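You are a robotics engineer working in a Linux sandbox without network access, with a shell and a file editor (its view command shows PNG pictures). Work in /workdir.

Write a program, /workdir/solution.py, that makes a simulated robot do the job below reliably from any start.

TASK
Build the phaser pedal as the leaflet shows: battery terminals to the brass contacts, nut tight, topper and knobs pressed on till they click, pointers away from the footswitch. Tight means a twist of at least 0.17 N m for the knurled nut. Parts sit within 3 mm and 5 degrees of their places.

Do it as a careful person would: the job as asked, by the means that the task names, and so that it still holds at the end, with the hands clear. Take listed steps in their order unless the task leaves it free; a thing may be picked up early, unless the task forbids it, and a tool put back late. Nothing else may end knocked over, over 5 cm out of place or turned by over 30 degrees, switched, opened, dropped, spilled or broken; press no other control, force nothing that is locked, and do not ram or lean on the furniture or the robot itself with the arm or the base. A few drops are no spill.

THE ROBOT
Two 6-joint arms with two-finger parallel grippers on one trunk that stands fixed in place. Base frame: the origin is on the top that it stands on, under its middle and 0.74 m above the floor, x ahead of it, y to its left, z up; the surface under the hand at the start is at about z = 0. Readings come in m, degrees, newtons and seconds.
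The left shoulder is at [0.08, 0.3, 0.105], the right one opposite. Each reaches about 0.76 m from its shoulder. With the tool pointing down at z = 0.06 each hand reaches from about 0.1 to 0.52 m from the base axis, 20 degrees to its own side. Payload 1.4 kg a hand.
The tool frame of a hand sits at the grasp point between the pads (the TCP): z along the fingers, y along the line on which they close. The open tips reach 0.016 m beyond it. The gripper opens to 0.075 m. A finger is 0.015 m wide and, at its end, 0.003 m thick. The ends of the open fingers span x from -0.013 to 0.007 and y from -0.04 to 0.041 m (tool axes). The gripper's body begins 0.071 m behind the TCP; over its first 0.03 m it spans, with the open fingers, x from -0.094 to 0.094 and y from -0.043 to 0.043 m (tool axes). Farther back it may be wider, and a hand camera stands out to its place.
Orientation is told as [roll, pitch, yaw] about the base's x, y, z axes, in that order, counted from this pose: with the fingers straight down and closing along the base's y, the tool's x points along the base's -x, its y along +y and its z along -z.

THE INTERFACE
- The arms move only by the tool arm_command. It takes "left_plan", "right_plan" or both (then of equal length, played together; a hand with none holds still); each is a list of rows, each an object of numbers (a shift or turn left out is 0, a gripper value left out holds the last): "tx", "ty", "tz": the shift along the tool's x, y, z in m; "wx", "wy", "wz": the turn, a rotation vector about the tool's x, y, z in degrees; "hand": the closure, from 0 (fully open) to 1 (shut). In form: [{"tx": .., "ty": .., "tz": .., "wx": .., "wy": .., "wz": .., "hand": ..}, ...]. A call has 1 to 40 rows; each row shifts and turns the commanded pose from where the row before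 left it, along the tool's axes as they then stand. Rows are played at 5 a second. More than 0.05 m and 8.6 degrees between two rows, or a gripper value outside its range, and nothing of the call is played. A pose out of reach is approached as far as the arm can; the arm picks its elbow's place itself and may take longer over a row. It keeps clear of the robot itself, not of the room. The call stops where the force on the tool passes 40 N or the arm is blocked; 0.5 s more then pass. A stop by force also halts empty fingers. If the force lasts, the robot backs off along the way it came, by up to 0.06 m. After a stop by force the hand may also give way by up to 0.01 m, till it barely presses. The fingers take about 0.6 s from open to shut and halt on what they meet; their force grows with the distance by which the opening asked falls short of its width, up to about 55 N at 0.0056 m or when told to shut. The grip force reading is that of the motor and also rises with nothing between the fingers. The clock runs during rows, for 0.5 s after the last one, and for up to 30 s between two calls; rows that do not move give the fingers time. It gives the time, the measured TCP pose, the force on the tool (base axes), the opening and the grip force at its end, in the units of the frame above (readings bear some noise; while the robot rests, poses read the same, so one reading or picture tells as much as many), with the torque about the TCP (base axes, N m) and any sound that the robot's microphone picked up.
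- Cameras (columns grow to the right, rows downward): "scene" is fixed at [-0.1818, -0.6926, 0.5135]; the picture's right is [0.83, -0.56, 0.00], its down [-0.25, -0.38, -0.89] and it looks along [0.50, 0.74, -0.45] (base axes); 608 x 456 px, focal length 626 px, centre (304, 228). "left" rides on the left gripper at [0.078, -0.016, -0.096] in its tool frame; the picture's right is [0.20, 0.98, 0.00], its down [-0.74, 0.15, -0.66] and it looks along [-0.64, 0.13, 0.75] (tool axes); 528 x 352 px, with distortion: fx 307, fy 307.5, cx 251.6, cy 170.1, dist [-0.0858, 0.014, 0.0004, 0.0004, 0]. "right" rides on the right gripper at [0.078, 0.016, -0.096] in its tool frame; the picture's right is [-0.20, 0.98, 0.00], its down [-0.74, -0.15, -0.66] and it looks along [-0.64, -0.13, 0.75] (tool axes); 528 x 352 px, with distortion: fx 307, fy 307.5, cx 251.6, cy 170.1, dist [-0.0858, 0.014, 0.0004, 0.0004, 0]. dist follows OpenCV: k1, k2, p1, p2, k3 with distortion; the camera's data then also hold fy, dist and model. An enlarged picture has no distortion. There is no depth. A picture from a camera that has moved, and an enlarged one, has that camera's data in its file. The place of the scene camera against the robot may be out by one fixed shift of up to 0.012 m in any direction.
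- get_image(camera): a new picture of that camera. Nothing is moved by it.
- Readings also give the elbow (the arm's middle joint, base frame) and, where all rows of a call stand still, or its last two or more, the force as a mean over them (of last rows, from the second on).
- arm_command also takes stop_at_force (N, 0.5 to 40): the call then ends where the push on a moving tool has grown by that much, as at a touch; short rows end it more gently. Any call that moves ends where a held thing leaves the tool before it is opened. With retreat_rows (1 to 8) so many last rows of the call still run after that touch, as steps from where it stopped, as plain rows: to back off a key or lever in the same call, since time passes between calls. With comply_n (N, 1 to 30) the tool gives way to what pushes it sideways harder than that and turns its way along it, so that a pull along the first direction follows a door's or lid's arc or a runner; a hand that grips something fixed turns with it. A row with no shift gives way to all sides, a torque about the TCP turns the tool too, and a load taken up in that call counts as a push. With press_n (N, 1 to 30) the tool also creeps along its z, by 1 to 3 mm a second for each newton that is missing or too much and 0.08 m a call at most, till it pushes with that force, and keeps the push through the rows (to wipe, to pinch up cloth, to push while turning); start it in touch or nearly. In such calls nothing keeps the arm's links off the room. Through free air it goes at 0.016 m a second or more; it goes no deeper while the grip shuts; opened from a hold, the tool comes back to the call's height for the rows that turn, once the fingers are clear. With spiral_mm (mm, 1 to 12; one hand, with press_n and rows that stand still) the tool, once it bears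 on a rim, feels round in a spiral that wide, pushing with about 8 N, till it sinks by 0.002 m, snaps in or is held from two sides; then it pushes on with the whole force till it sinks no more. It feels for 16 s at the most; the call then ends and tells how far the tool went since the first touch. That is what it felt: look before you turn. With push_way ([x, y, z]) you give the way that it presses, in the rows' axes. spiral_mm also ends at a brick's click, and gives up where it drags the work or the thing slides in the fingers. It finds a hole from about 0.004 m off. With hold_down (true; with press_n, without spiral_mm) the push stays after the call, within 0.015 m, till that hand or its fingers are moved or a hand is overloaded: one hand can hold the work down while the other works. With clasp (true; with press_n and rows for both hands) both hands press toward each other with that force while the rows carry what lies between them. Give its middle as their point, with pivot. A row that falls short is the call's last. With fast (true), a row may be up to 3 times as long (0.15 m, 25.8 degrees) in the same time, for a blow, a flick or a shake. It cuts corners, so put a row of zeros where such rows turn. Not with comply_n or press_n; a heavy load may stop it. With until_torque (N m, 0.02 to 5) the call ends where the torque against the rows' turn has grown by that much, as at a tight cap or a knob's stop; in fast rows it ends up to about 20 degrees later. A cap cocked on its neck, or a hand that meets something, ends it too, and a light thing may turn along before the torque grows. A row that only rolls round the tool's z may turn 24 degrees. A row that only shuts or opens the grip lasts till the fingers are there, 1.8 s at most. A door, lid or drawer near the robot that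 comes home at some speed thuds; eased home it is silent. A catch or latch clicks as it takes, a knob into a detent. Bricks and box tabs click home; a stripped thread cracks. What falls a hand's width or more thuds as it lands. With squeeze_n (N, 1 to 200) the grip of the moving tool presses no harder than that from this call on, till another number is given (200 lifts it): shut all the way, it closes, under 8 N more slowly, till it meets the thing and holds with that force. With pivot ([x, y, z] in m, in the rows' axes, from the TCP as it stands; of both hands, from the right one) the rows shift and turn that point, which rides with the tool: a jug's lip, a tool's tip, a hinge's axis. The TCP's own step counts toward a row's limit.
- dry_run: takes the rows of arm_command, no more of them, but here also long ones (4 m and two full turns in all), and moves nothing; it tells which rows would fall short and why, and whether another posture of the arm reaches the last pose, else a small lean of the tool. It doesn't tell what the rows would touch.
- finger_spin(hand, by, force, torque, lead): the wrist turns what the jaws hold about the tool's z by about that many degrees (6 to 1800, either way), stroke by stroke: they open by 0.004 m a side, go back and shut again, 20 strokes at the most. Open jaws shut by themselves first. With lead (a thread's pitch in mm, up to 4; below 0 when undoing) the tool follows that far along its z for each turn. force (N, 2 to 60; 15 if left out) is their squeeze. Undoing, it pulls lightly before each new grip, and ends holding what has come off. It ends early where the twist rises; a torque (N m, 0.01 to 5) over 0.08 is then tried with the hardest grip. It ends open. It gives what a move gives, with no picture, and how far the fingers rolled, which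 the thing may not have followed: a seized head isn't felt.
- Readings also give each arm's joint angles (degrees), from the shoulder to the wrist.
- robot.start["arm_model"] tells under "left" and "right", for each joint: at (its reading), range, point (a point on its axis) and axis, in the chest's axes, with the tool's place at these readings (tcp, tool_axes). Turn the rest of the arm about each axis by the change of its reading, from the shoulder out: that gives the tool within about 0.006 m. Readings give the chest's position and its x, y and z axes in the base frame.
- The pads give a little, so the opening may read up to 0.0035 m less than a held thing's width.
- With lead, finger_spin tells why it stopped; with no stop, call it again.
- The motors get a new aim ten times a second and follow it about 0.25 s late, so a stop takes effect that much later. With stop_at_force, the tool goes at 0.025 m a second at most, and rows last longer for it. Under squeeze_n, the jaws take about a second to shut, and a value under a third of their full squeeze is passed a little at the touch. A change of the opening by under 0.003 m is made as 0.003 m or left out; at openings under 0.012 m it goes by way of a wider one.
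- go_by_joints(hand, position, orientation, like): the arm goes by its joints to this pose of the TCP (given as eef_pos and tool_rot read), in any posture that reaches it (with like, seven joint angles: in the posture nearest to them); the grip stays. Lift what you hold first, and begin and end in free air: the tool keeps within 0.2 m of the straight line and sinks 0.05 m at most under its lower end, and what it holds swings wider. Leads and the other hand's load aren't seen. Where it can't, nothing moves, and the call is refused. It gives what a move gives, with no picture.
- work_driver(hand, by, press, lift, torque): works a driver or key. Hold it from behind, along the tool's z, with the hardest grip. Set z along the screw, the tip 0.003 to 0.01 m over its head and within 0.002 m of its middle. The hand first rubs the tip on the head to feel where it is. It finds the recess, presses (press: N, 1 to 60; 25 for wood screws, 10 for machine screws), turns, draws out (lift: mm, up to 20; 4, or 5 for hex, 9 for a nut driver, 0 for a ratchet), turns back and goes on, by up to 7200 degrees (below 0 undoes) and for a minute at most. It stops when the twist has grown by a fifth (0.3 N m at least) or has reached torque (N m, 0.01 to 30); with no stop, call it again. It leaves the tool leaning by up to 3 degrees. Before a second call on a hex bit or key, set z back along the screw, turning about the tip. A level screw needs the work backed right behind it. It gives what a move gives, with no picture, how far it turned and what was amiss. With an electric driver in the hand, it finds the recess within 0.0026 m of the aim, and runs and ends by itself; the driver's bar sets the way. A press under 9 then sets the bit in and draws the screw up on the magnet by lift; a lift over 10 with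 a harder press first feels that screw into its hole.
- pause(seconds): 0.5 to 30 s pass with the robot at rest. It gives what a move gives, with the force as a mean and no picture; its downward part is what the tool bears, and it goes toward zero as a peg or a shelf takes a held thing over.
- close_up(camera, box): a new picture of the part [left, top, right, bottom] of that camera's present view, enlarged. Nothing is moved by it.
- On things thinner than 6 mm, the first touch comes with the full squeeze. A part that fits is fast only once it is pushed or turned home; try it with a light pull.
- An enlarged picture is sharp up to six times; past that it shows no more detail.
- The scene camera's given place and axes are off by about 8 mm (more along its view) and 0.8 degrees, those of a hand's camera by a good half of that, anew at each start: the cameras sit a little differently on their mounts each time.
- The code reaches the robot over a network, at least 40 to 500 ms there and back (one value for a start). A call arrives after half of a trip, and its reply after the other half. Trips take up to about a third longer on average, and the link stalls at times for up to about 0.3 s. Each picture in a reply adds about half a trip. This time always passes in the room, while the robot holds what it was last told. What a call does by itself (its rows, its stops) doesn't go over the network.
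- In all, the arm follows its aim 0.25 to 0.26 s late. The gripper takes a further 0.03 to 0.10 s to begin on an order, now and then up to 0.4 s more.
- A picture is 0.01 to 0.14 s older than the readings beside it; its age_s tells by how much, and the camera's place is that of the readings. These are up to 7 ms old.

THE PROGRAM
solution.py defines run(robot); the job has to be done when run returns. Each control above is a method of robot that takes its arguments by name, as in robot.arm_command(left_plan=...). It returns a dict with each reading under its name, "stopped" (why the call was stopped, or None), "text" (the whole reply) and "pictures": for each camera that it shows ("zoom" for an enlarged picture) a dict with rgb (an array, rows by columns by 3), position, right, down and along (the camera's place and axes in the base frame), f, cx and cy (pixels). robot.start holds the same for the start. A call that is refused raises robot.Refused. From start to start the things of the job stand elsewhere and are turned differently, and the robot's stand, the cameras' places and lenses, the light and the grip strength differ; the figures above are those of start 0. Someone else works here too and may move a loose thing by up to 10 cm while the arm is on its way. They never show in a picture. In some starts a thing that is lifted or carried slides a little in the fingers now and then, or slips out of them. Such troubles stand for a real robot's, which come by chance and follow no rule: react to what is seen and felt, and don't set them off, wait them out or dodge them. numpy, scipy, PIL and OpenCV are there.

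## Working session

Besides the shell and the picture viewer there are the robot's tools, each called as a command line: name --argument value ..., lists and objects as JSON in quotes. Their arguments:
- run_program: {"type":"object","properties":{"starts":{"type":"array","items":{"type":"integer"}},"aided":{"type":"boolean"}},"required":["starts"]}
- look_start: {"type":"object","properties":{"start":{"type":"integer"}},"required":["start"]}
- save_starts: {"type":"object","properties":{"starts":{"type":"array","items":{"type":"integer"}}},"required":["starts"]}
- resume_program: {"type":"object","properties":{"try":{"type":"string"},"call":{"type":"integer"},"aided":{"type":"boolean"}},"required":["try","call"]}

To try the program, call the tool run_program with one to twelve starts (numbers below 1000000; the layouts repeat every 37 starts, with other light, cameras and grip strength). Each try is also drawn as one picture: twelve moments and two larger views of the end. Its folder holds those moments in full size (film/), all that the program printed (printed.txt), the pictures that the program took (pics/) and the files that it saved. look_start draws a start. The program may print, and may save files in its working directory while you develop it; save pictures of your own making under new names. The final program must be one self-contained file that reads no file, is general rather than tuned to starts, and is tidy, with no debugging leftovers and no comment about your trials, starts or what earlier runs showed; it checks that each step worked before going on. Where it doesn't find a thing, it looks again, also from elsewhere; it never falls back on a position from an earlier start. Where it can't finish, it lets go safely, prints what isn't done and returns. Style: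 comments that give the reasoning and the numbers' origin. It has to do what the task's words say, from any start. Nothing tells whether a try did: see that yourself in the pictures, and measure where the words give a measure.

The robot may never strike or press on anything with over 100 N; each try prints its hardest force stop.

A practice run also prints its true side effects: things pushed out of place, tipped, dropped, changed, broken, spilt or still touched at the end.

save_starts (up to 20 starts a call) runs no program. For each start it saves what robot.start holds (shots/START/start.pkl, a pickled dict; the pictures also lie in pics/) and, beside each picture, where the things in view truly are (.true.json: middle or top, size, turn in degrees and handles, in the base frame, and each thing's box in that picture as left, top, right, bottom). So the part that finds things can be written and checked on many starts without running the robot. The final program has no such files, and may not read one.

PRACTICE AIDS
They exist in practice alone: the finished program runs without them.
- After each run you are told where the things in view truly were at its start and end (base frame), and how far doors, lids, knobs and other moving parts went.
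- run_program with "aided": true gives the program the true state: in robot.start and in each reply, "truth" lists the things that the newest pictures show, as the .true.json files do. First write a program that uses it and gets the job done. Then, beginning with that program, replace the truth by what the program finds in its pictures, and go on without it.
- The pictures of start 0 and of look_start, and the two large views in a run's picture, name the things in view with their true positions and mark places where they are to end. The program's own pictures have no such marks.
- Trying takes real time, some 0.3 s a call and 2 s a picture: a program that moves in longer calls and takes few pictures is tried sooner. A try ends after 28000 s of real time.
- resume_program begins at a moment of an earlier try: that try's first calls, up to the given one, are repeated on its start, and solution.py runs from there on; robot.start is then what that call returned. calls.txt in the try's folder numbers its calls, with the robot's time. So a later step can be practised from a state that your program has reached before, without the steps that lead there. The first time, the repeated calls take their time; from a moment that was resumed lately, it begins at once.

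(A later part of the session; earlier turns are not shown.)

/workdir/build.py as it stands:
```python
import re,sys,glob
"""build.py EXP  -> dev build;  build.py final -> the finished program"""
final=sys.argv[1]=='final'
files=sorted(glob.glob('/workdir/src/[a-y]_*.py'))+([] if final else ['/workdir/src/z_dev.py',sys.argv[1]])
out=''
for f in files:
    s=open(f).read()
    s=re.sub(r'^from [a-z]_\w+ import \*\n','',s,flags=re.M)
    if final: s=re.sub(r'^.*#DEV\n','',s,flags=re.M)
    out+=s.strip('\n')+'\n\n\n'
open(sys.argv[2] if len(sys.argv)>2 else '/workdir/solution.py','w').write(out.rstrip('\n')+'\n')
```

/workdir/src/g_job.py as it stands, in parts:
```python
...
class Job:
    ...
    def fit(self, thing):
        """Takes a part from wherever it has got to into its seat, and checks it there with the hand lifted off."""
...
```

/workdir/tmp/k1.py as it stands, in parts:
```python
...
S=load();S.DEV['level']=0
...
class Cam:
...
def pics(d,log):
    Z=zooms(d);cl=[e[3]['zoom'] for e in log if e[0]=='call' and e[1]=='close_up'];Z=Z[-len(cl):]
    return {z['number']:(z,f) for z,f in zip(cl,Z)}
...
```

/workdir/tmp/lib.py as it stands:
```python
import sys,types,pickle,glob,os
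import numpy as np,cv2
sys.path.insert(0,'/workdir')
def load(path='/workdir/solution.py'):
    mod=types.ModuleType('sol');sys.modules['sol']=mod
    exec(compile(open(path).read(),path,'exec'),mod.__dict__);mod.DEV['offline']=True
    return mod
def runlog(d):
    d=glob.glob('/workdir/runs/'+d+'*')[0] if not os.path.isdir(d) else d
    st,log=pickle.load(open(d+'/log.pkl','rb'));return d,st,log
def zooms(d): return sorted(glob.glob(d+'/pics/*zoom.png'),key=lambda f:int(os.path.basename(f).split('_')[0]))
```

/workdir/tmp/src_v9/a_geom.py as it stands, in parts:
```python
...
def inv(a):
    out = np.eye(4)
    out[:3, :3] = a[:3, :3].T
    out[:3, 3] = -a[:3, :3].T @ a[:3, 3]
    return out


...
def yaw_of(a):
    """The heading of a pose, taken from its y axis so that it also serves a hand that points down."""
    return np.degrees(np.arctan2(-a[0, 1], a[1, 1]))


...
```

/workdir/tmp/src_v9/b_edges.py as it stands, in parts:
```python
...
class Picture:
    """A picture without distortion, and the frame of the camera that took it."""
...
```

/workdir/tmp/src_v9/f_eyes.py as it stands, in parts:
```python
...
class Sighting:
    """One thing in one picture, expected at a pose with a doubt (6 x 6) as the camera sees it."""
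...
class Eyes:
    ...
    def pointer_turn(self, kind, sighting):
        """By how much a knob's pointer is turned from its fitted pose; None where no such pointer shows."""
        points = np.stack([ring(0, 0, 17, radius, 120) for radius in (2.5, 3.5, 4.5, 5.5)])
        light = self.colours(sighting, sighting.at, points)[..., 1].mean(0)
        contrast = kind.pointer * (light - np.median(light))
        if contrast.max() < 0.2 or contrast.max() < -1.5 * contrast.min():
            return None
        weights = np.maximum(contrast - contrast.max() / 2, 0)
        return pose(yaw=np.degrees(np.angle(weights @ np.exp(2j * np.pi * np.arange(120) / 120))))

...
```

```bash
cd /workdir; grep -E "done|TROUBLE|pointer|watch|grip |pick" runs/053_start314/trace.txt | tail -42 | cut -c1-150; cd tmp; python3 - <<'E'
from k1 import *
d,st,log=runlog('053_start314');PP=pics(d,log)
fits=[e for e in log if e[0]=='fit']
for side in 'rl':
        e=[e for e in fits if f'see shell {side}' in e[2]][-1];n=e[1];z,f=PP[n];out=f
        pic=S.Picture(dict(z,rgb=cv2.imread(f)[...,::-1]),Cam(e[3]));shell=e[4]
        for k,at,g in e[7]:
            if isinstance(k,str) and 'KNOB' in k:
                p=S.Sighting(pic,P,at,np.diag([.5,.5,.01,.01,.01,6])**2,[]).fit((3,2,1.5,1))
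                out+=f'  {k} {S.yaw_of(S.inv(shell)@at):4.1f} {S.yaw_of(S.inv(shell)@p.at):4.1f}({p.match:.1f})'
        print(out)
E
```

```text
484 595.1   pick cream knob: miss [  2.43  -0.42 -20.56] F 1.5
486 597.1   pick cream knob: miss [3.6  0.73 1.54] F 1.5
488 599.1   pick cream knob: miss [0.86 1.01 0.98] F -0.5
494 605.5   watch cream knob: miss [ 2.1  -1.73 35.77 -0.01  0.32 -0.45] doubt [0.78 0.83 0.21 0.4  0.29 0.94]
497 607.9   watch cream knob: miss [-1.33  0.06 22.44 -0.67  0.39 -0.09] doubt [0.77 0.81 0.2  0.32 0.24 0.86]
500 610.3   watch cream knob: miss [-1.47 -0.9  13.92 -0.81  0.47 -0.15] doubt [0.76 0.81 0.19 0.29 0.22 0.81]
503 612.9   watch cream knob: miss [-1.07 -0.34 13.83 -0.13  0.03  0.02] doubt [0.76 0.81 0.18 0.27 0.2  0.78]
506 615.3   watch cream knob: miss [-0.73  0.35 14.49  0.19 -0.12  0.01] doubt [0.76 0.81 0.18 0.25 0.19 0.75]
511 622.1   watch cream knob: miss [-0.25  0.41  0.74  0.34 -0.19 -0.1 ] doubt [0.92 0.98 0.21 0.42 0.34 0.96]
518 631.1   watch cream knob: miss [-0.14 -0.08 -0.09  0.19  0.06  0.45] doubt [1.06 1.13 0.21 0.33 0.35 1.13]
518 631.1  done cream knob [-0.14 -0.08 -0.09  0.19  0.06  0.45]
518 631.1 CHECKPOINT done cream knob at call 518
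519 631.1   grip black knob 0 0 10 hold 0
522 634.2   pick black knob: miss [ -0.23   0.26 -34.46] F 1.2
524 636.3   pick black knob: miss [ -0.31  -0.92 -23.36] F 2.3
526 638.1   pick black knob: miss [-0.73 -1.73 -1.62] F 1.3
528 640.1   pick black knob: miss [-0.89 -1.19 -0.42] F -0.3
535 648.0   watch black knob: miss [-0.2  -0.23  0.04  0.22  0.09 -1.09] doubt [0.89 0.89 0.18 0.29 0.28 1.14]
535 648.0  done black knob [-0.2  -0.23  0.04  0.22  0.09 -1.09]
535 648.0 CHECKPOINT done black knob at call 535
538 650.5      pointer red knob -3.6 0.83 -> 0.83 d[ 0.02  0.02 -0.   -0.03  0.03  3.85]
538 650.5   watch red knob: miss [-0.17 -0.23  0.02  0.04 -0.01  7.1 ] doubt [0.91 0.89 0.16 0.26 0.27 1.27]
540 650.5      pointer red knob -3.8 0.83 -> 0.83 d[-0.    0.02  0.01  0.   -0.02  4.  ]
540 650.5   watch red knob: miss [-0.17 -0.23  0.02  0.03 -0.03  7.61] doubt [0.91 0.89 0.15 0.22 0.23 1.07]
540 650.5   TROUBLE the red knob is not in its seat
541 650.5   grip red knob 60 0 10 hold 0
544 657.0   pick red knob: miss [ -0.6   -0.86 -34.47] F -2.2
546 658.9   pick red knob: miss [ -0.04   0.16 -21.7 ] F 1.1
548 660.8   pick red knob: miss [ 0.26  0.11 -1.  ] F 1.0
550 662.7   pick red knob: miss [ 0.46 -0.83  0.16] F 0.2
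557 670.2   watch red knob: miss [-0.6  -0.26 -0.07  0.13 -0.03  1.14] doubt [0.9  0.88 0.15 0.29 0.29 1.16]
557 670.2  done red knob [-0.6  -0.26 -0.07  0.13 -0.03  1.14]
557 670.2 CHECKPOINT done red knob at call 557
558 670.2   grip cream knob 60 0 14 hold 0
561 673.3   pick cream knob: miss [ -1.29  -1.71 -35.14] F -1.3
563 675.2   pick cream knob: miss [  0.37  -0.01 -21.49] F -0.6
565 677.1   pick cream knob: miss [ 0.23 -0.39 -2.12] F 0.6
567 678.9   pick cream knob: miss [ 1.6  -0.22 -0.79] F -0.6
569 680.9   pick cream knob: miss [ 0.83 -0.62  0.01] F -0.2
576 689.3   watch cream knob: miss [-0.48 -0.38 -0.02  0.12  0.01  1.08] doubt [0.88 0.91 0.15 0.28 0.29 1.15]
576 689.3  done cream knob [-0.48 -0.38 -0.02  0.12  0.01  1.08]
576 689.3 CHECKPOINT done cream knob at call 576
/workdir/runs/053_start314/pics/627_zoom.png  BLACK_KNOB -1.0 -2.2(0.9)  BLACK_KNOB  1.5  0.9(0.9)  BLACK_KNOB  0.4  0.3(0.9)
/workdir/runs/053_start314/pics/628_zoom.png  BLACK_KNOB -1.1 -0.6(0.9)  BLACK_KNOB  1.4  1.1(0.9)  BLACK_KNOB  1.1  2.2(0.9)
```

```bash
cd /workdir; sed -i 's/ring(0, 0, 17, radius, 120) for radius/ring(0, 0, 17.2, radius, 120) for radius/' src/f_eyes.py; python3 build.py tmp/exp.py; timeout 500 python3 tmp/mock2.py 0 2>&1 | tail -8
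```

```text
12 470 162 first -90/0/14 | secon 90/0/14 | batte -90/0/14 | circu 0/0/14 | shell 0/0/14 | nut 0/0/14 | toppe 0/0/14 | black 0/0/14 | red k 0/0/14 | cream 0/0/14
13 345 106 first -90/0/14 | secon 90/0/14 | batte -90/0/14 | circu 0/0/14 | shell 0/0/14 | nut 0/0/14
14 468 162 first -90/0/14 | secon 90/0/14 | batte -90/0/14 | circu 0/0/14 | shell 0/0/14 | nut 0/0/14 | toppe 0/0/14 | black 0/0/14 | red k 0/0/14 | cream 0/0/14
15 469 162 first -90/0/14 | secon 90/0/14 | batte -90/0/14 | circu 0/0/14 | shell 0/0/14 | nut 0/0/14 | toppe 0/0/14 | black 0/0/14 | red k 0/0/14 | cream 0/0/14
16 406 134 first -90/0/14 | secon 90/0/14 | batte -90/0/14 | circu 0/0/14 | shell 0/0/14 | nut 0/0/14 | toppe 0/0/14 | black 0/0/14
17 468 162 first -90/0/14 | secon 90/0/14 | batte -90/0/14 | circu 0/-5/14 | shell 0/0/14 | nut 0/0/14 | toppe 0/0/14 | black 0/0/14 | red k 0/0/14 | cream 0/0/14
18 348 106 first -90/0/14 | secon 90/0/14 | batte -90/0/14 | circu 0/0/14 | shell 0/0/14 | nut 0/0/14
19 466 162 first -90/0/14 | secon 90/0/14 | batte -90/0/14 | circu 0/0/14 | shell 0/0/14 | nut 0/0/14 | toppe 0/0/14 | black 0/0/14 | red k 0/0/14 | cream 0/0/14
```

run_program --starts '[317,319,318,314,323,324,325,326,327,333,334,335]'

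```text
start 317: the program ran to its end; ended at 558 s after 554 calls; force stops 0; side effects: none; picture: runs/054_start317/film.png
truly, at the start (base frame, m): pedal base middle [0.252, -0.027, 0.034], turned -87.0 degrees; pedal jack middle [0.251, 0.285, 0.016], turned -92.0 degrees; pedal jack middle [0.306, 0.283, 0.016], turned -92.0 degrees; block battery middle [0.367, 0.24, 0.015], turned -92.0 degrees; phaser circuit board middle [0.268, 0.214, 0.032], turned -92.0 degrees; pedal shell middle [0.29, -0.145, 0.027], turned -90.0 degrees; knurled nut middle [0.23, -0.203, 0.011], turned 0.0 degrees; footswitch topper middle [0.26, -0.247, 0.013], turned 0.0 degrees; pointer knob middle [0.32, -0.247, 0.015], turned -90.0 degrees; teal band t-shirt middle [0.513, -0.271, 0.032], its own corners (two of the hem, then the upper outer ends) [[0.434, -0.275, 0.001], [0.506, -0.267, 0.001], [0.562, -0.369, 0.001], [0.458, -0.194, 0.001]], the middle of its top edge [0.597, -0.293, 0.005], 21% lying open; pedal electronics board middle [0.309, 0.242, 0.008], turned -92.0 degrees; pedal leaflet middle [0.586, 0.305, 0.133], turned -89.0 degrees; pedal hardware board middle [0.29, -0.185, 0.005], turned -90.0 degrees
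truly, at the end (base frame, m): pedal base middle [0.251, -0.031, 0.034], turned -95.0 degrees; pedal jack middle [0.278, -0.052, 0.017], turned -95.0 degrees; pedal jack middle [0.28, -0.015, 0.017], turned 86.0 degrees; block battery middle [0.232, -0.03, 0.016], turned -95.0 degrees; pedal shell middle [0.25, -0.032, 0.028], turned -95.0 degrees; knurled nut middle [0.202, -0.027, 0.053], turned -38.0 degrees; footswitch topper middle [0.202, -0.027, 0.066], turned -3.0 degrees; pointer knob middle [0.297, -0.022, 0.059], turned -93.0 degrees; pointer knob middle [0.295, -0.049, 0.059], turned -94.0 degrees; pointer knob middle [0.269, -0.033, 0.059], turned -95.0 degrees; pedal electronics board middle [0.309, 0.242, 0.008], turned -92.0 degrees; pedal hardware board middle [0.29, -0.185, 0.005], turned -90.0 degrees; teal band t-shirt middle [0.513, -0.271, 0.032], its own corners (two of the hem, then the upper outer ends) [[0.434, -0.275, 0.001], [0.506, -0.267, 0.001], [0.562, -0.369, 0.001], [0.458, -0.194, 0.001]], the middle of its top edge [0.597, -0.293, 0.005], 21% lying open; pedal leaflet middle [0.586, 0.305, 0.133], turned -89.0 degrees; cress seedling middle [-0.1, -0.57, 0.173], turned 80.0 degrees
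truly, parts that move: heated propagator warmth selector turns from 0 (shut) to 150 (open) degrees: 0 at the start, 0 to 0 on the way, 0 at the end
The pedal is built.
real 1069.4430935382843 cpu 49.701379975

start 319: the program ran to its end; ended at 504 s after 481 calls; force stops 0; side effects: none; picture: runs/054_start319/film.png
truly, at the start (base frame, m): pedal base middle [0.262, -0.029, 0.034], turned -88.0 degrees; pedal jack middle [0.226, 0.27, 0.016], turned -93.0 degrees; pedal jack middle [0.281, 0.267, 0.016], turned -93.0 degrees; block battery middle [0.341, 0.223, 0.015], turned -93.0 degrees; phaser circuit board middle [0.242, 0.198, 0.032], turned -93.0 degrees; pedal shell middle [0.288, -0.145, 0.027], turned -91.0 degrees; knurled nut middle [0.227, -0.201, 0.011], turned -1.0 degrees; footswitch topper middle [0.256, -0.246, 0.013], turned -1.0 degrees; pointer knob middle [0.287, -0.203, 0.015], turned -91.0 degrees; pointer knob middle [0.316, -0.247, 0.015], turned -91.0 degrees; pointer knob middle [0.347, -0.204, 0.015], turned -91.0 degrees; teal band t-shirt middle [0.513, -0.271, 0.032], its own corners (two of the hem, then the upper outer ends) [[0.434, -0.275, 0.001], [0.506, -0.267, 0.001], [0.562, -0.369, 0.001], [0.458, -0.194, 0.001]], the middle of its top edge [0.597, -0.293, 0.005], 21% lying open; pedal leaflet middle [0.565, 0.308, 0.133], turned -86.0 degrees; pedal electronics board middle [0.284, 0.226, 0.008], turned -93.0 degrees; pedal hardware board middle [0.287, -0.185, 0.005], turned -91.0 degrees
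truly, at the end (base frame, m): pedal base middle [0.262, -0.03, 0.034], turned -91.0 degrees; pedal jack middle [0.289, -0.049, 0.017], turned -91.0 degrees; pedal jack middle [0.29, -0.013, 0.017], turned 89.0 degrees; block battery middle [0.243, -0.03, 0.016], turned -91.0 degrees; pedal shell middle [0.261, -0.03, 0.028], turned -91.0 degrees; knurled nut middle [0.213, -0.03, 0.053], turned -48.0 degrees; footswitch topper middle [0.213, -0.03, 0.066], turned -1.0 degrees; pointer knob middle [0.308, -0.017, 0.059], turned -91.0 degrees; pointer knob middle [0.308, -0.045, 0.059], turned -92.0 degrees; pointer knob middle [0.281, -0.031, 0.059], turned -91.0 degrees; pedal electronics board middle [0.284, 0.226, 0.008], turned -93.0 degrees; pedal hardware board middle [0.287, -0.185, 0.005], turned -91.0 degrees; teal band t-shirt middle [0.513, -0.271, 0.032], its own corners (two of the hem, then the upper outer ends) [[0.434, -0.275, 0.001], [0.506, -0.267, 0.001], [0.562, -0.369, 0.001], [0.458, -0.194, 0.001]], the middle of its top edge [0.597, -0.293, 0.005], 21% lying open; pedal leaflet middle [0.565, 0.308, 0.133], turned -86.0 degrees
The pedal is built.
real 1007.7509119510651 cpu 40.696281789

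start 318: the program ran to its end; ended at 477 s after 510 calls; force stops 0; side effects: none; picture: runs/054_start318/film.png
truly, at the start (base frame, m): pedal base middle [0.258, -0.066, 0.034], turned -82.0 degrees; pedal jack middle [0.244, 0.208, 0.016], turned -82.0 degrees; pedal jack middle [0.299, 0.216, 0.016], turned -82.0 degrees; block battery middle [0.367, 0.184, 0.015], turned -82.0 degrees; phaser circuit board middle [0.274, 0.141, 0.032], turned -82.0 degrees; pedal shell middle [0.295, -0.199, 0.027], turned -94.0 degrees; knurled nut middle [0.231, -0.253, 0.011], turned -4.0 degrees; footswitch topper middle [0.258, -0.299, 0.013], turned -4.0 degrees; pointer knob middle [0.291, -0.257, 0.015], turned -94.0 degrees; pointer knob middle [0.318, -0.303, 0.015], turned -94.0 degrees; pointer knob middle [0.351, -0.261, 0.015], turned -94.0 degrees; teal band t-shirt middle [0.513, -0.321, 0.032], its own corners (two of the hem, then the upper outer ends) [[0.434, -0.325, 0.001], [0.506, -0.317, 0.001], [0.562, -0.419, 0.001], [0.458, -0.244, 0.001]], the middle of its top edge [0.597, -0.343, 0.005], 21% lying open; pedal hardware board middle [0.292, -0.239, 0.005], turned -94.0 degrees; pedal leaflet middle [0.573, 0.259, 0.133], turned -91.0 degrees; pedal electronics board middle [0.309, 0.176, 0.008], turned -82.0 degrees; lantern glass board middle [0.285, 0.305, -0.24], turned -90.0 degrees
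truly, at the end (base frame, m): pedal base middle [0.257, -0.065, 0.034], turned -82.0 degrees; pedal jack middle [0.287, -0.079, 0.017], turned -82.0 degrees; pedal jack middle [0.283, -0.043, 0.017], turned 98.0 degrees; block battery middle [0.238, -0.068, 0.016], turned -82.0 degrees; pedal shell middle [0.257, -0.065, 0.028], turned -82.0 degrees; knurled nut middle [0.209, -0.072, 0.053], turned -18.0 degrees; footswitch topper middle [0.209, -0.072, 0.066], turned 8.0 degrees; pointer knob middle [0.3, -0.045, 0.059], turned -81.0 degrees; pointer knob middle [0.304, -0.073, 0.059], turned -82.0 degrees; pointer knob middle [0.276, -0.063, 0.059], turned -82.0 degrees; pedal hardware board middle [0.292, -0.239, 0.005], turned -94.0 degrees; pedal electronics board middle [0.309, 0.176, 0.008], turned -82.0 degrees; teal band t-shirt middle [0.513, -0.321, 0.032], its own corners (two of the hem, then the upper outer ends) [[0.434, -0.325, 0.001], [0.506, -0.317, 0.001], [0.562, -0.419, 0.001], [0.458, -0.244, 0.001]], the middle of its top edge [0.597, -0.343, 0.005], 21% lying open; pedal leaflet middle [0.573, 0.259, 0.133], turned -91.0 degrees; lantern glass board middle [0.285, 0.305, -0.24], turned -90.0 degrees
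The pedal is built.
real 1004.4563241004944 cpu 43.262642025

start 314: the program ran to its end; ended at 704 s after 593 calls; force stops 0; side effects: none; picture: runs/054_start314/film.png
truly, at the start (base frame, m): pedal base middle [0.241, -0.018, 0.034], turned -109.0 degrees; pedal jack middle [0.184, 0.256, 0.016], turned -77.0 degrees; pedal jack middle [0.237, 0.268, 0.016], turned -77.0 degrees; block battery middle [0.308, 0.242, 0.015], turned -77.0 degrees; phaser circuit board middle [0.219, 0.191, 0.032], turned -77.0 degrees; pedal shell middle [0.247, -0.151, 0.027], turned -96.0 degrees; knurled nut middle [0.181, -0.202, 0.011], turned -6.0 degrees; footswitch topper middle [0.206, -0.249, 0.013], turned -6.0 degrees; pointer knob middle [0.265, -0.256, 0.015], turned -96.0 degrees; teal band t-shirt middle [0.463, -0.271, 0.032], its own corners (two of the hem, then the upper outer ends) [[0.384, -0.275, 0.001], [0.456, -0.267, 0.001], [0.512, -0.369, 0.001], [0.408, -0.194, 0.001]], the middle of its top edge [0.547, -0.293, 0.005], 21% lying open; pedal leaflet middle [0.52, 0.296, 0.133], turned -92.0 degrees; pedal electronics board middle [0.251, 0.229, 0.008], turned -77.0 degrees; pedal hardware board middle [0.242, -0.191, 0.005], turned -96.0 degrees
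truly, at the end (base frame, m): pedal base middle [0.24, -0.018, 0.034], turned -110.0 degrees; pedal jack middle [0.26, -0.044, 0.017], turned -110.0 degrees; pedal jack middle [0.273, -0.01, 0.017], turned 70.0 degrees; pedal shell middle [0.24, -0.018, 0.028], turned -110.0 degrees; knurled nut middle [0.194, -0.002, 0.053], turned -45.0 degrees; footswitch topper middle [0.194, -0.002, 0.066], turned -32.0 degrees; pointer knob middle [0.288, -0.02, 0.059], turned -109.0 degrees; pointer knob middle [0.278, -0.046, 0.059], turned -109.0 degrees; pointer knob middle [0.258, -0.024, 0.059], turned -110.0 degrees; pedal hardware board middle [0.242, -0.191, 0.005], turned -96.0 degrees; pedal electronics board middle [0.251, 0.229, 0.008], turned -77.0 degrees; teal band t-shirt middle [0.463, -0.271, 0.032], its own corners (two of the hem, then the upper outer ends) [[0.384, -0.275, 0.001], [0.456, -0.267, 0.001], [0.512, -0.369, 0.001], [0.408, -0.194, 0.001]], the middle of its top edge [0.547, -0.293, 0.005], 21% lying open; pedal leaflet middle [0.52, 0.296, 0.133], turned -92.0 degrees
The pedal is built.
real 1304.789978981018 cpu 50.413848947

start 323: the program ran to its end; ended at 512 s after 520 calls; force stops 0; side effects: none; picture: runs/054_start323/film.png
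truly, at the start (base frame, m): pedal base middle [0.273, -0.066, 0.034], turned -111.0 degrees; pedal jack middle [0.228, 0.234, 0.016], turned -94.0 degrees; pedal jack middle [0.283, 0.23, 0.016], turned -94.0 degrees; block battery middle [0.343, 0.185, 0.015], turned -94.0 degrees; phaser circuit board middle [0.243, 0.162, 0.032], turned -94.0 degrees; pedal shell middle [0.304, -0.209, 0.027], turned -95.0 degrees; knurled nut middle [0.239, -0.262, 0.011], turned -5.0 degrees; footswitch topper middle [0.265, -0.308, 0.013], turned -5.0 degrees; pointer knob middle [0.299, -0.267, 0.015], turned -95.0 degrees; pointer knob middle [0.325, -0.313, 0.015], turned -95.0 degrees; pointer knob middle [0.358, -0.272, 0.015], turned -95.0 degrees; teal band t-shirt middle [0.513, -0.321, 0.032], its own corners (two of the hem, then the upper outer ends) [[0.434, -0.325, 0.001], [0.506, -0.317, 0.001], [0.562, -0.419, 0.001], [0.458, -0.244, 0.001]], the middle of its top edge [0.597, -0.343, 0.005], 21% lying open; pedal hardware board middle [0.3, -0.249, 0.005], turned -95.0 degrees; pedal leaflet middle [0.575, 0.251, 0.133], turned -89.0 degrees; pedal electronics board middle [0.285, 0.189, 0.008], turned -94.0 degrees; kitchen scale tare button middle [0.194, 0.645, 0.159], slid to -0.0 (shut 0.0, open 0.002)
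truly, at the end (base frame, m): pedal base middle [0.272, -0.066, 0.034], turned -111.0 degrees; pedal jack middle [0.292, -0.094, 0.017], turned -111.0 degrees; pedal jack middle [0.305, -0.06, 0.017], turned 68.0 degrees; pedal shell middle [0.272, -0.066, 0.028], turned -112.0 degrees; knurled nut middle [0.227, -0.049, 0.053], turned -52.0 degrees; footswitch topper middle [0.227, -0.049, 0.066], turned -21.0 degrees; pointer knob middle [0.32, -0.07, 0.059], turned -111.0 degrees; pointer knob middle [0.309, -0.096, 0.059], turned -109.0 degrees; pointer knob middle [0.289, -0.073, 0.059], turned -111.0 degrees; pedal electronics board middle [0.285, 0.189, 0.008], turned -94.0 degrees; pedal hardware board middle [0.3, -0.249, 0.005], turned -95.0 degrees; teal band t-shirt middle [0.513, -0.321, 0.032], its own corners (two of the hem, then the upper outer ends) [[0.434, -0.325, 0.001], [0.506, -0.317, 0.001], [0.562, -0.419, 0.001], [0.458, -0.244, 0.001]], the middle of its top edge [0.597, -0.343, 0.005], 21% lying open; pedal leaflet middle [0.575, 0.251, 0.133], turned -89.0 degrees; kitchen scale tare button middle [0.194, 0.645, 0.159], slid to -0.0 (shut 0.0, open 0.002)
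truly, parts that move: kitchen scale tare button slides from 0 (shut) to 2 (open) mm: -0 at the start, -0 to -0 on the way, -0 at the end
The pedal is built.
real 1048.1700098514557 cpu 48.136210714

start 324: the program ran to its end; ended at 518 s after 508 calls; force stops 0; side effects: none; picture: runs/054_start324/film.png
truly, at the start (base frame, m): pedal base middle [0.194, -0.048, 0.034], turned -71.0 degrees; pedal jack middle [0.18, 0.232, 0.016], turned -85.0 degrees; pedal jack middle [0.234, 0.236, 0.016], turned -85.0 degrees; block battery middle [0.301, 0.201, 0.015], turned -85.0 degrees; phaser circuit board middle [0.205, 0.163, 0.032], turned -85.0 degrees; pedal shell middle [0.245, -0.184, 0.027], turned -91.0 degrees; teal band t-shirt middle [0.463, -0.321, 0.032], its own corners (two of the hem, then the upper outer ends) [[0.384, -0.325, 0.001], [0.456, -0.317, 0.001], [0.512, -0.419, 0.001], [0.408, -0.244, 0.001]], the middle of its top edge [0.547, -0.343, 0.005], 21% lying open; pedal leaflet middle [0.509, 0.251, 0.133], turned -85.0 degrees; pedal hardware board middle [0.245, -0.224, 0.005], turned -91.0 degrees; pedal electronics board middle [0.243, 0.196, 0.008], turned -85.0 degrees; lantern pane middle [0.313, 0.305, -0.217], turned -90.0 degrees; lantern pane middle [0.261, 0.305, -0.217], turned -90.0 degrees; lantern glass board middle [0.235, 0.305, -0.24], turned -90.0 degrees; kitchen scale tare button middle [0.144, 0.645, 0.159], slid to -0.0 (shut 0.0, open 0.002); kitchen scale middle [0.23, 0.7, 0.149], turned -90.0 degrees; jacket middle [0.602, -0.117, 0.49], turned -85.0 degrees
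truly, at the end (base frame, m): pedal base middle [0.193, -0.05, 0.034], turned -70.0 degrees; pedal jack middle [0.226, -0.057, 0.017], turned -70.0 degrees; pedal jack middle [0.213, -0.023, 0.017], turned 110.0 degrees; pedal shell middle [0.193, -0.05, 0.028], turned -70.0 degrees; knurled nut middle [0.147, -0.067, 0.053], turned -5.0 degrees; footswitch topper middle [0.147, -0.067, 0.066], turned 21.0 degrees; pointer knob middle [0.231, -0.021, 0.059], turned -69.0 degrees; pointer knob middle [0.241, -0.047, 0.059], turned -69.0 degrees; pointer knob middle [0.211, -0.043, 0.059], turned -69.0 degrees; pedal electronics board middle [0.243, 0.196, 0.008], turned -85.0 degrees; pedal hardware board middle [0.245, -0.224, 0.005], turned -91.0 degrees; teal band t-shirt middle [0.463, -0.321, 0.032], its own corners (two of the hem, then the upper outer ends) [[0.384, -0.325, 0.001], [0.456, -0.317, 0.001], [0.512, -0.419, 0.001], [0.408, -0.244, 0.001]], the middle of its top edge [0.547, -0.343, 0.005], 21% lying open; pedal leaflet middle [0.509, 0.251, 0.133], turned -85.0 degrees; lantern pane middle [0.261, 0.305, -0.217], turned -90.0 degrees; lantern pane middle [0.313, 0.305, -0.217], turned -90.0 degrees; lantern glass board middle [0.235, 0.305, -0.24], turned -90.0 degrees
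truly, parts that move: kitchen scale tare button slides from 0 (shut) to 2 (open) mm: -0 at the start, -0 to -0 on the way, -0 at the end
The pedal is built.
real 1035.8456666469574 cpu 44.801337319

start 325: the program ran to its end; ended at 548 s after 500 calls; force stops 0; side effects: none; picture: runs/054_start325/film.png
truly, at the start (base frame, m): pedal base middle [0.228, -0.045, 0.034], turned -87.0 degrees; pedal jack middle [0.235, 0.237, 0.016], turned -96.0 degrees; pedal jack middle [0.289, 0.231, 0.016], turned -96.0 degrees; block battery middle [0.348, 0.184, 0.015], turned -96.0 degrees; phaser circuit board middle [0.247, 0.164, 0.032], turned -96.0 degrees; pedal shell middle [0.293, -0.199, 0.027], turned -89.0 degrees; knurled nut middle [0.234, -0.258, 0.011], turned 1.0 degrees; footswitch topper middle [0.265, -0.301, 0.013], turned 1.0 degrees; pointer knob middle [0.294, -0.256, 0.015], turned -89.0 degrees; pointer knob middle [0.325, -0.3, 0.015], turned -89.0 degrees; pointer knob middle [0.354, -0.255, 0.015], turned -89.0 degrees; teal band t-shirt middle [0.513, -0.321, 0.032], its own corners (two of the hem, then the upper outer ends) [[0.434, -0.325, 0.001], [0.506, -0.317, 0.001], [0.562, -0.419, 0.001], [0.458, -0.244, 0.001]], the middle of its top edge [0.597, -0.343, 0.005], 21% lying open; pedal leaflet middle [0.557, 0.254, 0.133], turned -85.0 degrees; pedal hardware board middle [0.294, -0.238, 0.005], turned -89.0 degrees; pedal electronics board middle [0.29, 0.19, 0.008], turned -96.0 degrees; toaster browning dial middle [0.422, 0.7, 0.178], turned to 100.0 degrees (shut 0.0, open 250.0)
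truly, at the end (base frame, m): pedal base middle [0.228, -0.045, 0.034], turned -87.0 degrees; pedal jack middle [0.257, -0.062, 0.017], turned -86.0 degrees; pedal jack middle [0.255, -0.025, 0.017], turned 93.0 degrees; block battery middle [0.209, -0.046, 0.016], turned -87.0 degrees; pedal shell middle [0.228, -0.045, 0.028], turned -87.0 degrees; knurled nut middle [0.179, -0.048, 0.053], turned -21.0 degrees; footswitch topper middle [0.179, -0.048, 0.066], turned 3.0 degrees; pointer knob middle [0.273, -0.028, 0.059], turned -86.0 degrees; pointer knob middle [0.275, -0.056, 0.059], turned -86.0 degrees; pointer knob middle [0.247, -0.044, 0.059], turned -86.0 degrees; pedal electronics board middle [0.29, 0.19, 0.008], turned -96.0 degrees; pedal hardware board middle [0.294, -0.238, 0.005], turned -89.0 degrees; teal band t-shirt middle [0.513, -0.321, 0.032], its own corners (two of the hem, then the upper outer ends) [[0.434, -0.325, 0.001], [0.506, -0.317, 0.001], [0.562, -0.419, 0.001], [0.458, -0.244, 0.001]], the middle of its top edge [0.597, -0.343, 0.005], 21% lying open; pedal leaflet middle [0.557, 0.254, 0.133], turned -85.0 degrees
truly, parts that move: toaster browning dial turns from 0 (shut) to 250 (open) degrees: 100 at the start, 100 to 100 on the way, 100 at the end
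The pedal is built.
real 1045.5893206596375 cpu 47.047026365

start 326: the program ran to its end; ended at 487 s after 501 calls; force stops 0; side effects: none; picture: runs/054_start326/film.png
truly, at the start (base frame, m): pedal base middle [0.278, -0.026, 0.034], turned -76.0 degrees; pedal jack middle [0.239, 0.272, 0.016], turned -92.0 degrees; pedal jack middle [0.294, 0.271, 0.016], turned -92.0 degrees; block battery middle [0.356, 0.228, 0.015], turned -92.0 degrees; phaser circuit board middle [0.257, 0.201, 0.032], turned -92.0 degrees; pedal shell middle [0.29, -0.145, 0.027], turned -90.0 degrees; footswitch topper middle [0.26, -0.247, 0.013], turned 0.0 degrees; pointer knob middle [0.29, -0.203, 0.015], turned -90.0 degrees; pointer knob middle [0.32, -0.247, 0.015], turned -90.0 degrees; pointer knob middle [0.35, -0.203, 0.015], turned -90.0 degrees; teal band t-shirt middle [0.513, -0.271, 0.032], its own corners (two of the hem, then the upper outer ends) [[0.434, -0.275, 0.001], [0.506, -0.267, 0.001], [0.562, -0.369, 0.001], [0.458, -0.194, 0.001]], the middle of its top edge [0.597, -0.293, 0.005], 21% lying open; pedal electronics board middle [0.298, 0.23, 0.008], turned -92.0 degrees; pedal leaflet middle [0.581, 0.308, 0.133], turned -92.0 degrees; pedal hardware board middle [0.29, -0.185, 0.005], turned -90.0 degrees
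truly, at the end (base frame, m): pedal base middle [0.277, -0.024, 0.034], turned -78.0 degrees; pedal jack middle [0.309, -0.036, 0.017], turned -78.0 degrees; pedal jack middle [0.301, -0.001, 0.017], turned 101.0 degrees; block battery middle [0.259, -0.028, 0.016], turned -78.0 degrees; pedal shell middle [0.277, -0.024, 0.028], turned -78.0 degrees; knurled nut middle [0.229, -0.035, 0.053], turned -15.0 degrees; footswitch topper middle [0.229, -0.035, 0.066], turned 11.0 degrees; pointer knob middle [0.318, -0.001, 0.059], turned -77.0 degrees; pointer knob middle [0.324, -0.028, 0.059], turned -78.0 degrees; pointer knob middle [0.295, -0.02, 0.059], turned -78.0 degrees; pedal electronics board middle [0.298, 0.23, 0.008], turned -92.0 degrees; pedal hardware board middle [0.29, -0.185, 0.005], turned -90.0 degrees; teal band t-shirt middle [0.513, -0.271, 0.032], its own corners (two of the hem, then the upper outer ends) [[0.434, -0.275, 0.001], [0.506, -0.267, 0.001], [0.562, -0.369, 0.001], [0.458, -0.194, 0.001]], the middle of its top edge [0.597, -0.293, 0.005], 21% lying open; pedal leaflet middle [0.581, 0.308, 0.133], turned -92.0 degrees
The pedal is built.
real 1008.731189250946 cpu 42.755860967

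start 327: the program ran to its end; ended at 460 s after 485 calls; force stops 0; side effects: none; picture: runs/054_start327/film.png
truly, at the start (base frame, m): pedal base middle [0.29, -0.026, 0.034], turned -88.0 degrees; pedal jack middle [0.242, 0.286, 0.016], turned -97.0 degrees; pedal jack middle [0.297, 0.279, 0.016], turned -97.0 degrees; block battery middle [0.355, 0.232, 0.015], turned -97.0 degrees; phaser circuit board middle [0.254, 0.213, 0.032], turned -97.0 degrees; pedal shell middle [0.295, -0.145, 0.027], turned -92.0 degrees; knurled nut middle [0.233, -0.202, 0.011], turned -2.0 degrees; footswitch topper middle [0.262, -0.246, 0.013], turned -2.0 degrees; pointer knob middle [0.322, -0.248, 0.015], turned -92.0 degrees; pointer knob middle [0.353, -0.205, 0.015], turned -92.0 degrees; teal band t-shirt middle [0.513, -0.271, 0.032], its own corners (two of the hem, then the upper outer ends) [[0.434, -0.275, 0.001], [0.506, -0.267, 0.001], [0.562, -0.369, 0.001], [0.458, -0.194, 0.001]], the middle of its top edge [0.597, -0.293, 0.005], 21% lying open; pedal electronics board middle [0.297, 0.238, 0.008], turned -97.0 degrees; pedal leaflet middle [0.578, 0.306, 0.133], turned -94.0 degrees; pedal hardware board middle [0.293, -0.185, 0.005], turned -92.0 degrees
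truly, at the end (base frame, m): pedal base middle [0.289, -0.026, 0.034], turned -88.0 degrees; pedal jack middle [0.318, -0.043, 0.017], turned -88.0 degrees; pedal jack middle [0.316, -0.007, 0.017], turned 92.0 degrees; block battery middle [0.27, -0.027, 0.016], turned -88.0 degrees; pedal shell middle [0.289, -0.026, 0.028], turned -88.0 degrees; knurled nut middle [0.24, -0.028, 0.053], turned -24.0 degrees; footswitch topper middle [0.24, -0.028, 0.066], turned 2.0 degrees; pointer knob middle [0.334, -0.01, 0.059], turned -87.0 degrees; pointer knob middle [0.335, -0.038, 0.059], turned -87.0 degrees; pointer knob middle [0.308, -0.026, 0.059], turned -87.0 degrees; pedal electronics board middle [0.297, 0.238, 0.008], turned -97.0 degrees; pedal hardware board middle [0.293, -0.185, 0.005], turned -92.0 degrees; teal band t-shirt middle [0.513, -0.271, 0.032], its own corners (two of the hem, then the upper outer ends) [[0.434, -0.275, 0.001], [0.506, -0.267, 0.001], [0.562, -0.369, 0.001], [0.458, -0.194, 0.001]], the middle of its top edge [0.597, -0.293, 0.005], 21% lying open; pedal leaflet middle [0.578, 0.306, 0.133], turned -94.0 degrees
Trying again: the nut is no longer where it was.
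The pedal is built.
real 980.8068754673004 cpu 42.49169696

start 333: the program ran to its end; ended at 613 s after 594 calls; force stops 0; side effects: none; picture: runs/054_start333/film.png
truly, at the start (base frame, m): pedal base middle [0.244, -0.054, 0.034], turned -108.0 degrees; pedal jack middle [0.176, 0.23, 0.016], turned -86.0 degrees; pedal jack middle [0.231, 0.234, 0.016], turned -86.0 degrees; block battery middle [0.296, 0.197, 0.015], turned -86.0 degrees; phaser circuit board middle [0.2, 0.161, 0.032], turned -86.0 degrees; pedal shell middle [0.24, -0.195, 0.027], turned -90.0 degrees; footswitch topper middle [0.21, -0.297, 0.013], turned 0.0 degrees; pointer knob middle [0.24, -0.253, 0.015], turned -90.0 degrees; pointer knob middle [0.27, -0.297, 0.015], turned -90.0 degrees; pointer knob middle [0.3, -0.253, 0.015], turned -90.0 degrees; teal band t-shirt middle [0.463, -0.321, 0.032], its own corners (two of the hem, then the upper outer ends) [[0.384, -0.325, 0.001], [0.456, -0.317, 0.001], [0.512, -0.419, 0.001], [0.408, -0.244, 0.001]], the middle of its top edge [0.547, -0.343, 0.005], 21% lying open; pedal leaflet middle [0.531, 0.249, 0.133], turned -94.0 degrees; pedal hardware board middle [0.24, -0.235, 0.005], turned -90.0 degrees; pedal electronics board middle [0.238, 0.193, 0.008], turned -86.0 degrees; kitchen scale middle [0.23, 0.7, 0.149], turned -90.0 degrees; jacket middle [0.602, -0.117, 0.49], turned -85.0 degrees
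truly, at the end (base frame, m): pedal base middle [0.244, -0.054, 0.034], turned -108.0 degrees; pedal jack middle [0.264, -0.08, 0.017], turned -108.0 degrees; pedal jack middle [0.275, -0.045, 0.017], turned 72.0 degrees; pedal shell middle [0.243, -0.054, 0.028], turned -108.0 degrees; knurled nut middle [0.197, -0.039, 0.053], turned -42.0 degrees; footswitch topper middle [0.197, -0.039, 0.066], turned -18.0 degrees; pointer knob middle [0.291, -0.055, 0.059], turned -107.0 degrees; pointer knob middle [0.282, -0.082, 0.059], turned -107.0 degrees; pointer knob middle [0.261, -0.06, 0.059], turned -108.0 degrees; pedal electronics board middle [0.238, 0.193, 0.008], turned -86.0 degrees; pedal hardware board middle [0.241, -0.232, 0.005], turned -91.0 degrees; teal band t-shirt middle [0.463, -0.321, 0.032], its own corners (two of the hem, then the upper outer ends) [[0.384, -0.325, 0.001], [0.456, -0.317, 0.001], [0.512, -0.419, 0.001], [0.408, -0.244, 0.001]], the middle of its top edge [0.547, -0.343, 0.005], 21% lying open; pedal leaflet middle [0.531, 0.249, 0.133], turned -94.0 degrees
Trying again: the circuit board slipped out of the fingers.
The pedal is built.
real 1137.7071838378906 cpu 65.147460689

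start 334: the program ran to its end; ended at 511 s after 569 calls; force stops 0; side effects: none; picture: runs/054_start334/film.png
truly, at the start (base frame, m): pedal base middle [0.302, -0.036, 0.034], turned -93.0 degrees; pedal jack middle [0.233, 0.246, 0.016], turned -68.0 degrees; pedal jack middle [0.284, 0.267, 0.016], turned -68.0 degrees; block battery middle [0.358, 0.253, 0.015], turned -68.0 degrees; phaser circuit board middle [0.278, 0.188, 0.032], turned -68.0 degrees; pedal shell middle [0.291, -0.143, 0.027], turned -90.0 degrees; knurled nut middle [0.231, -0.2, 0.011], turned 0.0 degrees; footswitch topper middle [0.261, -0.244, 0.013], turned 0.0 degrees; pointer knob middle [0.291, -0.201, 0.015], turned -90.0 degrees; pointer knob middle [0.321, -0.245, 0.015], turned -90.0 degrees; pointer knob middle [0.351, -0.201, 0.015], turned -90.0 degrees; teal band t-shirt middle [0.513, -0.271, 0.032], its own corners (two of the hem, then the upper outer ends) [[0.434, -0.275, 0.001], [0.506, -0.267, 0.001], [0.562, -0.369, 0.001], [0.458, -0.194, 0.001]], the middle of its top edge [0.597, -0.293, 0.005], 21% lying open; pedal electronics board middle [0.304, 0.231, 0.008], turned -68.0 degrees; pedal leaflet middle [0.595, 0.293, 0.133], turned -91.0 degrees; pedal hardware board middle [0.291, -0.183, 0.005], turned -90.0 degrees
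truly, at the end (base frame, m): pedal base middle [0.302, -0.036, 0.034], turned -93.0 degrees; pedal jack middle [0.329, -0.056, 0.017], turned -93.0 degrees; pedal jack middle [0.331, -0.019, 0.017], turned 88.0 degrees; block battery middle [0.282, -0.036, 0.016], turned -92.0 degrees; pedal shell middle [0.301, -0.036, 0.028], turned -92.0 degrees; knurled nut middle [0.253, -0.034, 0.053], turned -26.0 degrees; footswitch topper middle [0.253, -0.034, 0.066], turned 13.0 degrees; pointer knob middle [0.348, -0.024, 0.059], turned -91.0 degrees; pointer knob middle [0.347, -0.052, 0.059], turned -91.0 degrees; pointer knob middle [0.321, -0.037, 0.059], turned -92.0 degrees; pedal hardware board middle [0.291, -0.182, 0.005], turned -90.0 degrees; pedal electronics board middle [0.304, 0.231, 0.008], turned -68.0 degrees; teal band t-shirt middle [0.513, -0.271, 0.032], its own corners (two of the hem, then the upper outer ends) [[0.434, -0.275, 0.001], [0.506, -0.267, 0.001], [0.562, -0.369, 0.001], [0.458, -0.194, 0.001]], the middle of its top edge [0.597, -0.293, 0.005], 21% lying open; pedal leaflet middle [0.595, 0.293, 0.133], turned -91.0 degrees
Trying again: the topper is no longer where it was.
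The pedal is built.
real 1101.3434090614319 cpu 51.933856928

start 335: the program ran to its end; ended at 573 s after 549 calls; force stops 0; side effects: none; picture: runs/054_start335/film.png
truly, at the start (base frame, m): pedal base middle [0.268, -0.058, 0.034], turned -69.0 degrees; pedal jack middle [0.236, 0.237, 0.016], turned -102.0 degrees; pedal jack middle [0.289, 0.226, 0.016], turned -102.0 degrees; block battery middle [0.343, 0.173, 0.015], turned -102.0 degrees; phaser circuit board middle [0.241, 0.164, 0.032], turned -102.0 degrees; pedal shell middle [0.296, -0.201, 0.027], turned -88.0 degrees; knurled nut middle [0.238, -0.261, 0.011], turned 2.0 degrees; footswitch topper middle [0.269, -0.304, 0.013], turned 2.0 degrees; pointer knob middle [0.298, -0.259, 0.015], turned -88.0 degrees; pointer knob middle [0.329, -0.302, 0.015], turned -88.0 degrees; pointer knob middle [0.358, -0.258, 0.015], turned -88.0 degrees; teal band t-shirt middle [0.513, -0.321, 0.032], its own corners (two of the hem, then the upper outer ends) [[0.434, -0.325, 0.001], [0.506, -0.317, 0.001], [0.562, -0.419, 0.001], [0.458, -0.244, 0.001]], the middle of its top edge [0.597, -0.343, 0.005], 21% lying open; pedal hardware board middle [0.297, -0.241, 0.005], turned -88.0 degrees; pedal electronics board middle [0.286, 0.185, 0.008], turned -102.0 degrees; pedal leaflet middle [0.593, 0.253, 0.133], turned -88.0 degrees; kitchen scale tare button middle [0.194, 0.645, 0.159], slid to -0.0 (shut 0.0, open 0.002)
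truly, at the end (base frame, m): pedal base middle [0.268, -0.059, 0.034], turned -69.0 degrees; pedal jack middle [0.301, -0.066, 0.017], turned -69.0 degrees; pedal jack middle [0.287, -0.032, 0.017], turned 111.0 degrees; pedal shell middle [0.267, -0.059, 0.028], turned -69.0 degrees; knurled nut middle [0.222, -0.077, 0.053], turned -1.0 degrees; footswitch topper middle [0.222, -0.077, 0.066], turned 21.0 degrees; pointer knob middle [0.305, -0.029, 0.059], turned -68.0 degrees; pointer knob middle [0.316, -0.056, 0.059], turned -69.0 degrees; pointer knob middle [0.285, -0.052, 0.059], turned -68.0 degrees; pedal electronics board middle [0.286, 0.185, 0.008], turned -102.0 degrees; pedal hardware board middle [0.297, -0.241, 0.005], turned -88.0 degrees; teal band t-shirt middle [0.513, -0.321, 0.032], its own corners (two of the hem, then the upper outer ends) [[0.434, -0.325, 0.001], [0.506, -0.317, 0.001], [0.562, -0.419, 0.001], [0.458, -0.244, 0.001]], the middle of its top edge [0.597, -0.343, 0.005], 21% lying open; pedal leaflet middle [0.593, 0.253, 0.133], turned -88.0 degrees; kitchen scale tare button middle [0.194, 0.645, 0.159], slid to -0.0 (shut 0.0, open 0.002)
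truly, parts that move: kitchen scale tare button slides from 0 (shut) to 2 (open) mm: -0 at the start, -0 to -0 on the way, -0 at the end; heated propagator lamp switch turns from 0 (shut) to 48 (open) degrees: -0 at the start, -0 to -0 on the way, -0 at the end
Trying again: the shell slipped out of the fingers.
The pedal is built.
real 1102.5897781848907 cpu 53.128344591
```

```bash
cd /workdir; for d in runs/054_*; do echo "$d $(grep '   turn ' $d/trace.txt | tail -9 | awk '{printf "%s:%s ", $4,$6}')"; done; for d in runs/054_*; do echo "$d $(grep -c FAILED $d/trace.txt) $(grep -c caught $d/trace.txt) $(grep standby $d/trace.txt | cut -c10-70 | tr '\n' '|')"; done
```

```text
runs/054_start314 100:0.04 120:0.01 140:0.05 160:0.08 180:0.16 186:0.15 192:0.25 198:0.34 204:0.5 
runs/054_start317 140:0.05 160:0.1 180:0.21 186:0.27 192:0.23 198:0.09 218:0.14 20:0.6 26:0.51 
runs/054_start318 80:0.05 100:0.0 120:0.08 140:0.22 146:0.17 152:0.18 158:0.3 164:0.33 170:0.46 
runs/054_start319 140:0.07 160:0.05 180:0.07 200:0.15 206:0.13 212:-0.05 220:0.17 20:0.49 26:0.63 
runs/054_start323 120:0.0 140:0.12 146:0.06 166:0.03 186:0.2 192:0.3 198:0.3 204:0.3 210:0.49 
runs/054_start324 20:0.05 40:0.05 60:0.1 80:0.01 100:0.02 120:0.05 140:0.1 160:0.3 166:0.42 
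runs/054_start325 60:0.01 80:0.04 100:0.04 120:0.01 140:0.04 160:0.17 166:0.25 172:0.32 178:0.43 
runs/054_start326 20:0.09 40:0.1 60:0.04 80:0.07 100:0.08 120:0.05 140:0.1 160:0.36 166:0.5 
runs/054_start327 40:0.09 60:0.06 80:0.08 100:0.09 120:0.08 140:0.08 160:0.26 166:0.34 172:0.47 
runs/054_start333 80:0.1 100:0.06 120:0.03 140:0.06 160:0.06 180:0.16 186:0.25 192:0.29 198:0.45 
runs/054_start334 40:0.01 60:0.06 80:0.05 100:0.04 120:0.06 140:0.1 160:0.23 166:0.31 172:0.4 
runs/054_start335 60:0.02 80:0.06 100:0.02 120:0.07 140:0.07 160:0.1 180:0.21 186:0.25 192:0.37 
runs/054_start314 2 5    standby 380 -28 12 0 [  67.74 -159.75  173.52]|   standby 430 -28 12 -20 [ 48.26 152.09 198.93]|
runs/054_start317 10 0    standby 380 -28 12 0 [  81.67 -149.38  176.11]|   standby 430 -28 12 0 [ 57.73 142.18 201.9 ]|
runs/054_start318 0 0    standby 380 -28 12 20 [  66.24 -184.21  174.99]|   standby 430 -28 12 -35 [ 60.68 126.54 198.13]|
runs/054_start319 0 0    standby 430 -20 12 35 [  72.13 -162.75  231.74]|   standby 430 -28 12 -20 [ 67.3  139.28 197.62]|
runs/054_start323 4 1    standby 380 -28 12 20 [  80.83 -177.93  174.7 ]|   standby 430 -28 0 0 [113.61 138.28 200.13]|
runs/054_start324 0 1    standby 380 -20 24 35 [  34.06 -147.28  202.39]|   standby 430 -28 12 -20 [ 34.89 154.39 198.2 ]|
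runs/054_start325 0 2    standby 380 -28 12 20 [  58.58 -181.21  174.28]|   standby 430 -28 12 0 [ 45.31 138.73 198.47]|
runs/054_start326 0 0    standby 430 -28 12 20 [  59.52 -170.53  199.09]|   standby 430 -28 12 0 [ 72.18 132.76 201.64]|
runs/054_start327 1 0    standby 430 -28 12 20 [  70.49 -162.71  198.26]|   standby 430 -28 12 0 [ 80.7  124.34 201.05]|
runs/054_start333 3 2    standby 380 -28 12 20 [  62.15 -181.33  175.37]|   standby 430 -28 12 0 [ 50.46 132.88 201.98]|
runs/054_start334 3 2    standby 430 -28 12 20 [  72.81 -166.08  198.6 ]|   standby 430 -28 12 0 [ 89.2  113.13 198.82]|
runs/054_start335 0 0    standby 380 -28 12 0 [  81.85 -166.96  176.43]|   standby 430 -28 12 -35 [ 75.35 120.03 197.56]|
```

```bash
cd /workdir; python3 build.py final /tmp/final.py; python3 tmp/unused.py; wc /tmp/final.py; awk 'length>120' /tmp/final.py | head; grep -n -i -E "trace|DEV|checkpoint|start [0-9]|trial|earlier run" /tmp/final.py | head; grep -E "FAILED|caught" runs/054_start317/trace.txt runs/054_start314/trace.txt | cut -c1-170
```

```text
undefined set()
  2021  13722 108746 /tmp/final.py
332:        """Adds six unknowns with these standard deviations; correct(step) applies a change to them."""
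969:            # A tenth more of the outline on edges outweighs a pose that is three deviations off.
1097:        vague = np.sqrt(np.trace(doubt[:3, :3])) > 5
1143:        margin = 6 + 2 * np.sqrt(np.trace(things[0].doubt_from(arm.camera)[:3, :3]))
runs/054_start317/trace.txt: 28  35.4    see shell l17 0.06/0.71 s137 len 148 d[ 3.96  1.14 -6.89  0.3  -0.25  0.09] FAILED
runs/054_start317/trace.txt: 29  35.4    see shell l18 0.01/0.09 s0 len 126 d[-0.02  0.04 -0.33  0.02  0.01 -0.01] FAILED
runs/054_start317/trace.txt:379 407.2    see base r166 0.14/0.49 s5 len 161 d[ 0.52  1.11  0.98 -0.22  0.13  0.38] FAILED
runs/054_start317/trace.txt:396 425.1    see base r174 0.17/0.57 s31 len 190 d[ 0.36 -2.76 -0.58 -0.77  0.09 -2.05] FAILED
runs/054_start317/trace.txt:397 425.1    see circuit board l175 0.05/0.23 s10 len 105 d[ 0.78  0.01  0.05 -0.01 -0.01 -1.29] FAILED
runs/054_start317/trace.txt:399 426.9    see base r176 0.15/0.51 s21 len 177 d[ 0.5  -2.01 -0.49 -0.56 -0.07 -1.59] FAILED
runs/054_start317/trace.txt:400 426.9    see circuit board l177 0.05/0.23 s4 len 103 d[ 0.75  0.56  0.09 -0.02 -0.01 -0.27] FAILED
runs/054_start317/trace.txt:402 428.8    see base r178 0.14/0.47 s14 len 157 d[ 0.34 -1.92 -0.26 -0.21  0.01 -1.05] FAILED
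runs/054_start317/trace.txt:403 428.8    see circuit board l179 0.06/0.22 s10 len 106 d[ 0.91  0.03  0.05 -0.01 -0.01 -1.25] FAILED
runs/054_start317/trace.txt:405 430.7    see base r180 0.12/0.44 s18 len 140 d[ 0.14 -2.11 -0.21 -0.11  0.   -1.08] FAILED
runs/054_start314/trace.txt:170 199.8    see base l93 0.22/0.79 s62 len 166 d[-1.14  0.57  0.03  0.21  0.07  0.17] FAILED
runs/054_start314/trace.txt:253 291.5  nut caught at [ 0.06  1.8   9.75  0.55 -0.11  0.27]
runs/054_start314/trace.txt:278 318.5    see nut l147 0.36/0.57 s2 len 62 d[-0.31 -0.05 -0.04  0.14 -0.06  0.13] FAILED
runs/054_start314/trace.txt:440 544.5  black knob caught at [-0.07 -0.93 11.15  0.33 -0.1  -0.21]
runs/054_start314/trace.txt:455 558.0  black knob caught at [ 1.38  1.85 10.9   0.55 -0.19  0.  ]
runs/054_start314/trace.txt:473 573.9  black knob caught at [ 1.01  1.87 11.    0.36 -0.14 -0.21]
runs/054_start314/trace.txt:485 585.1  black knob caught at [ 0.23  1.49 10.91  0.28 -0.4  -0.21]
```

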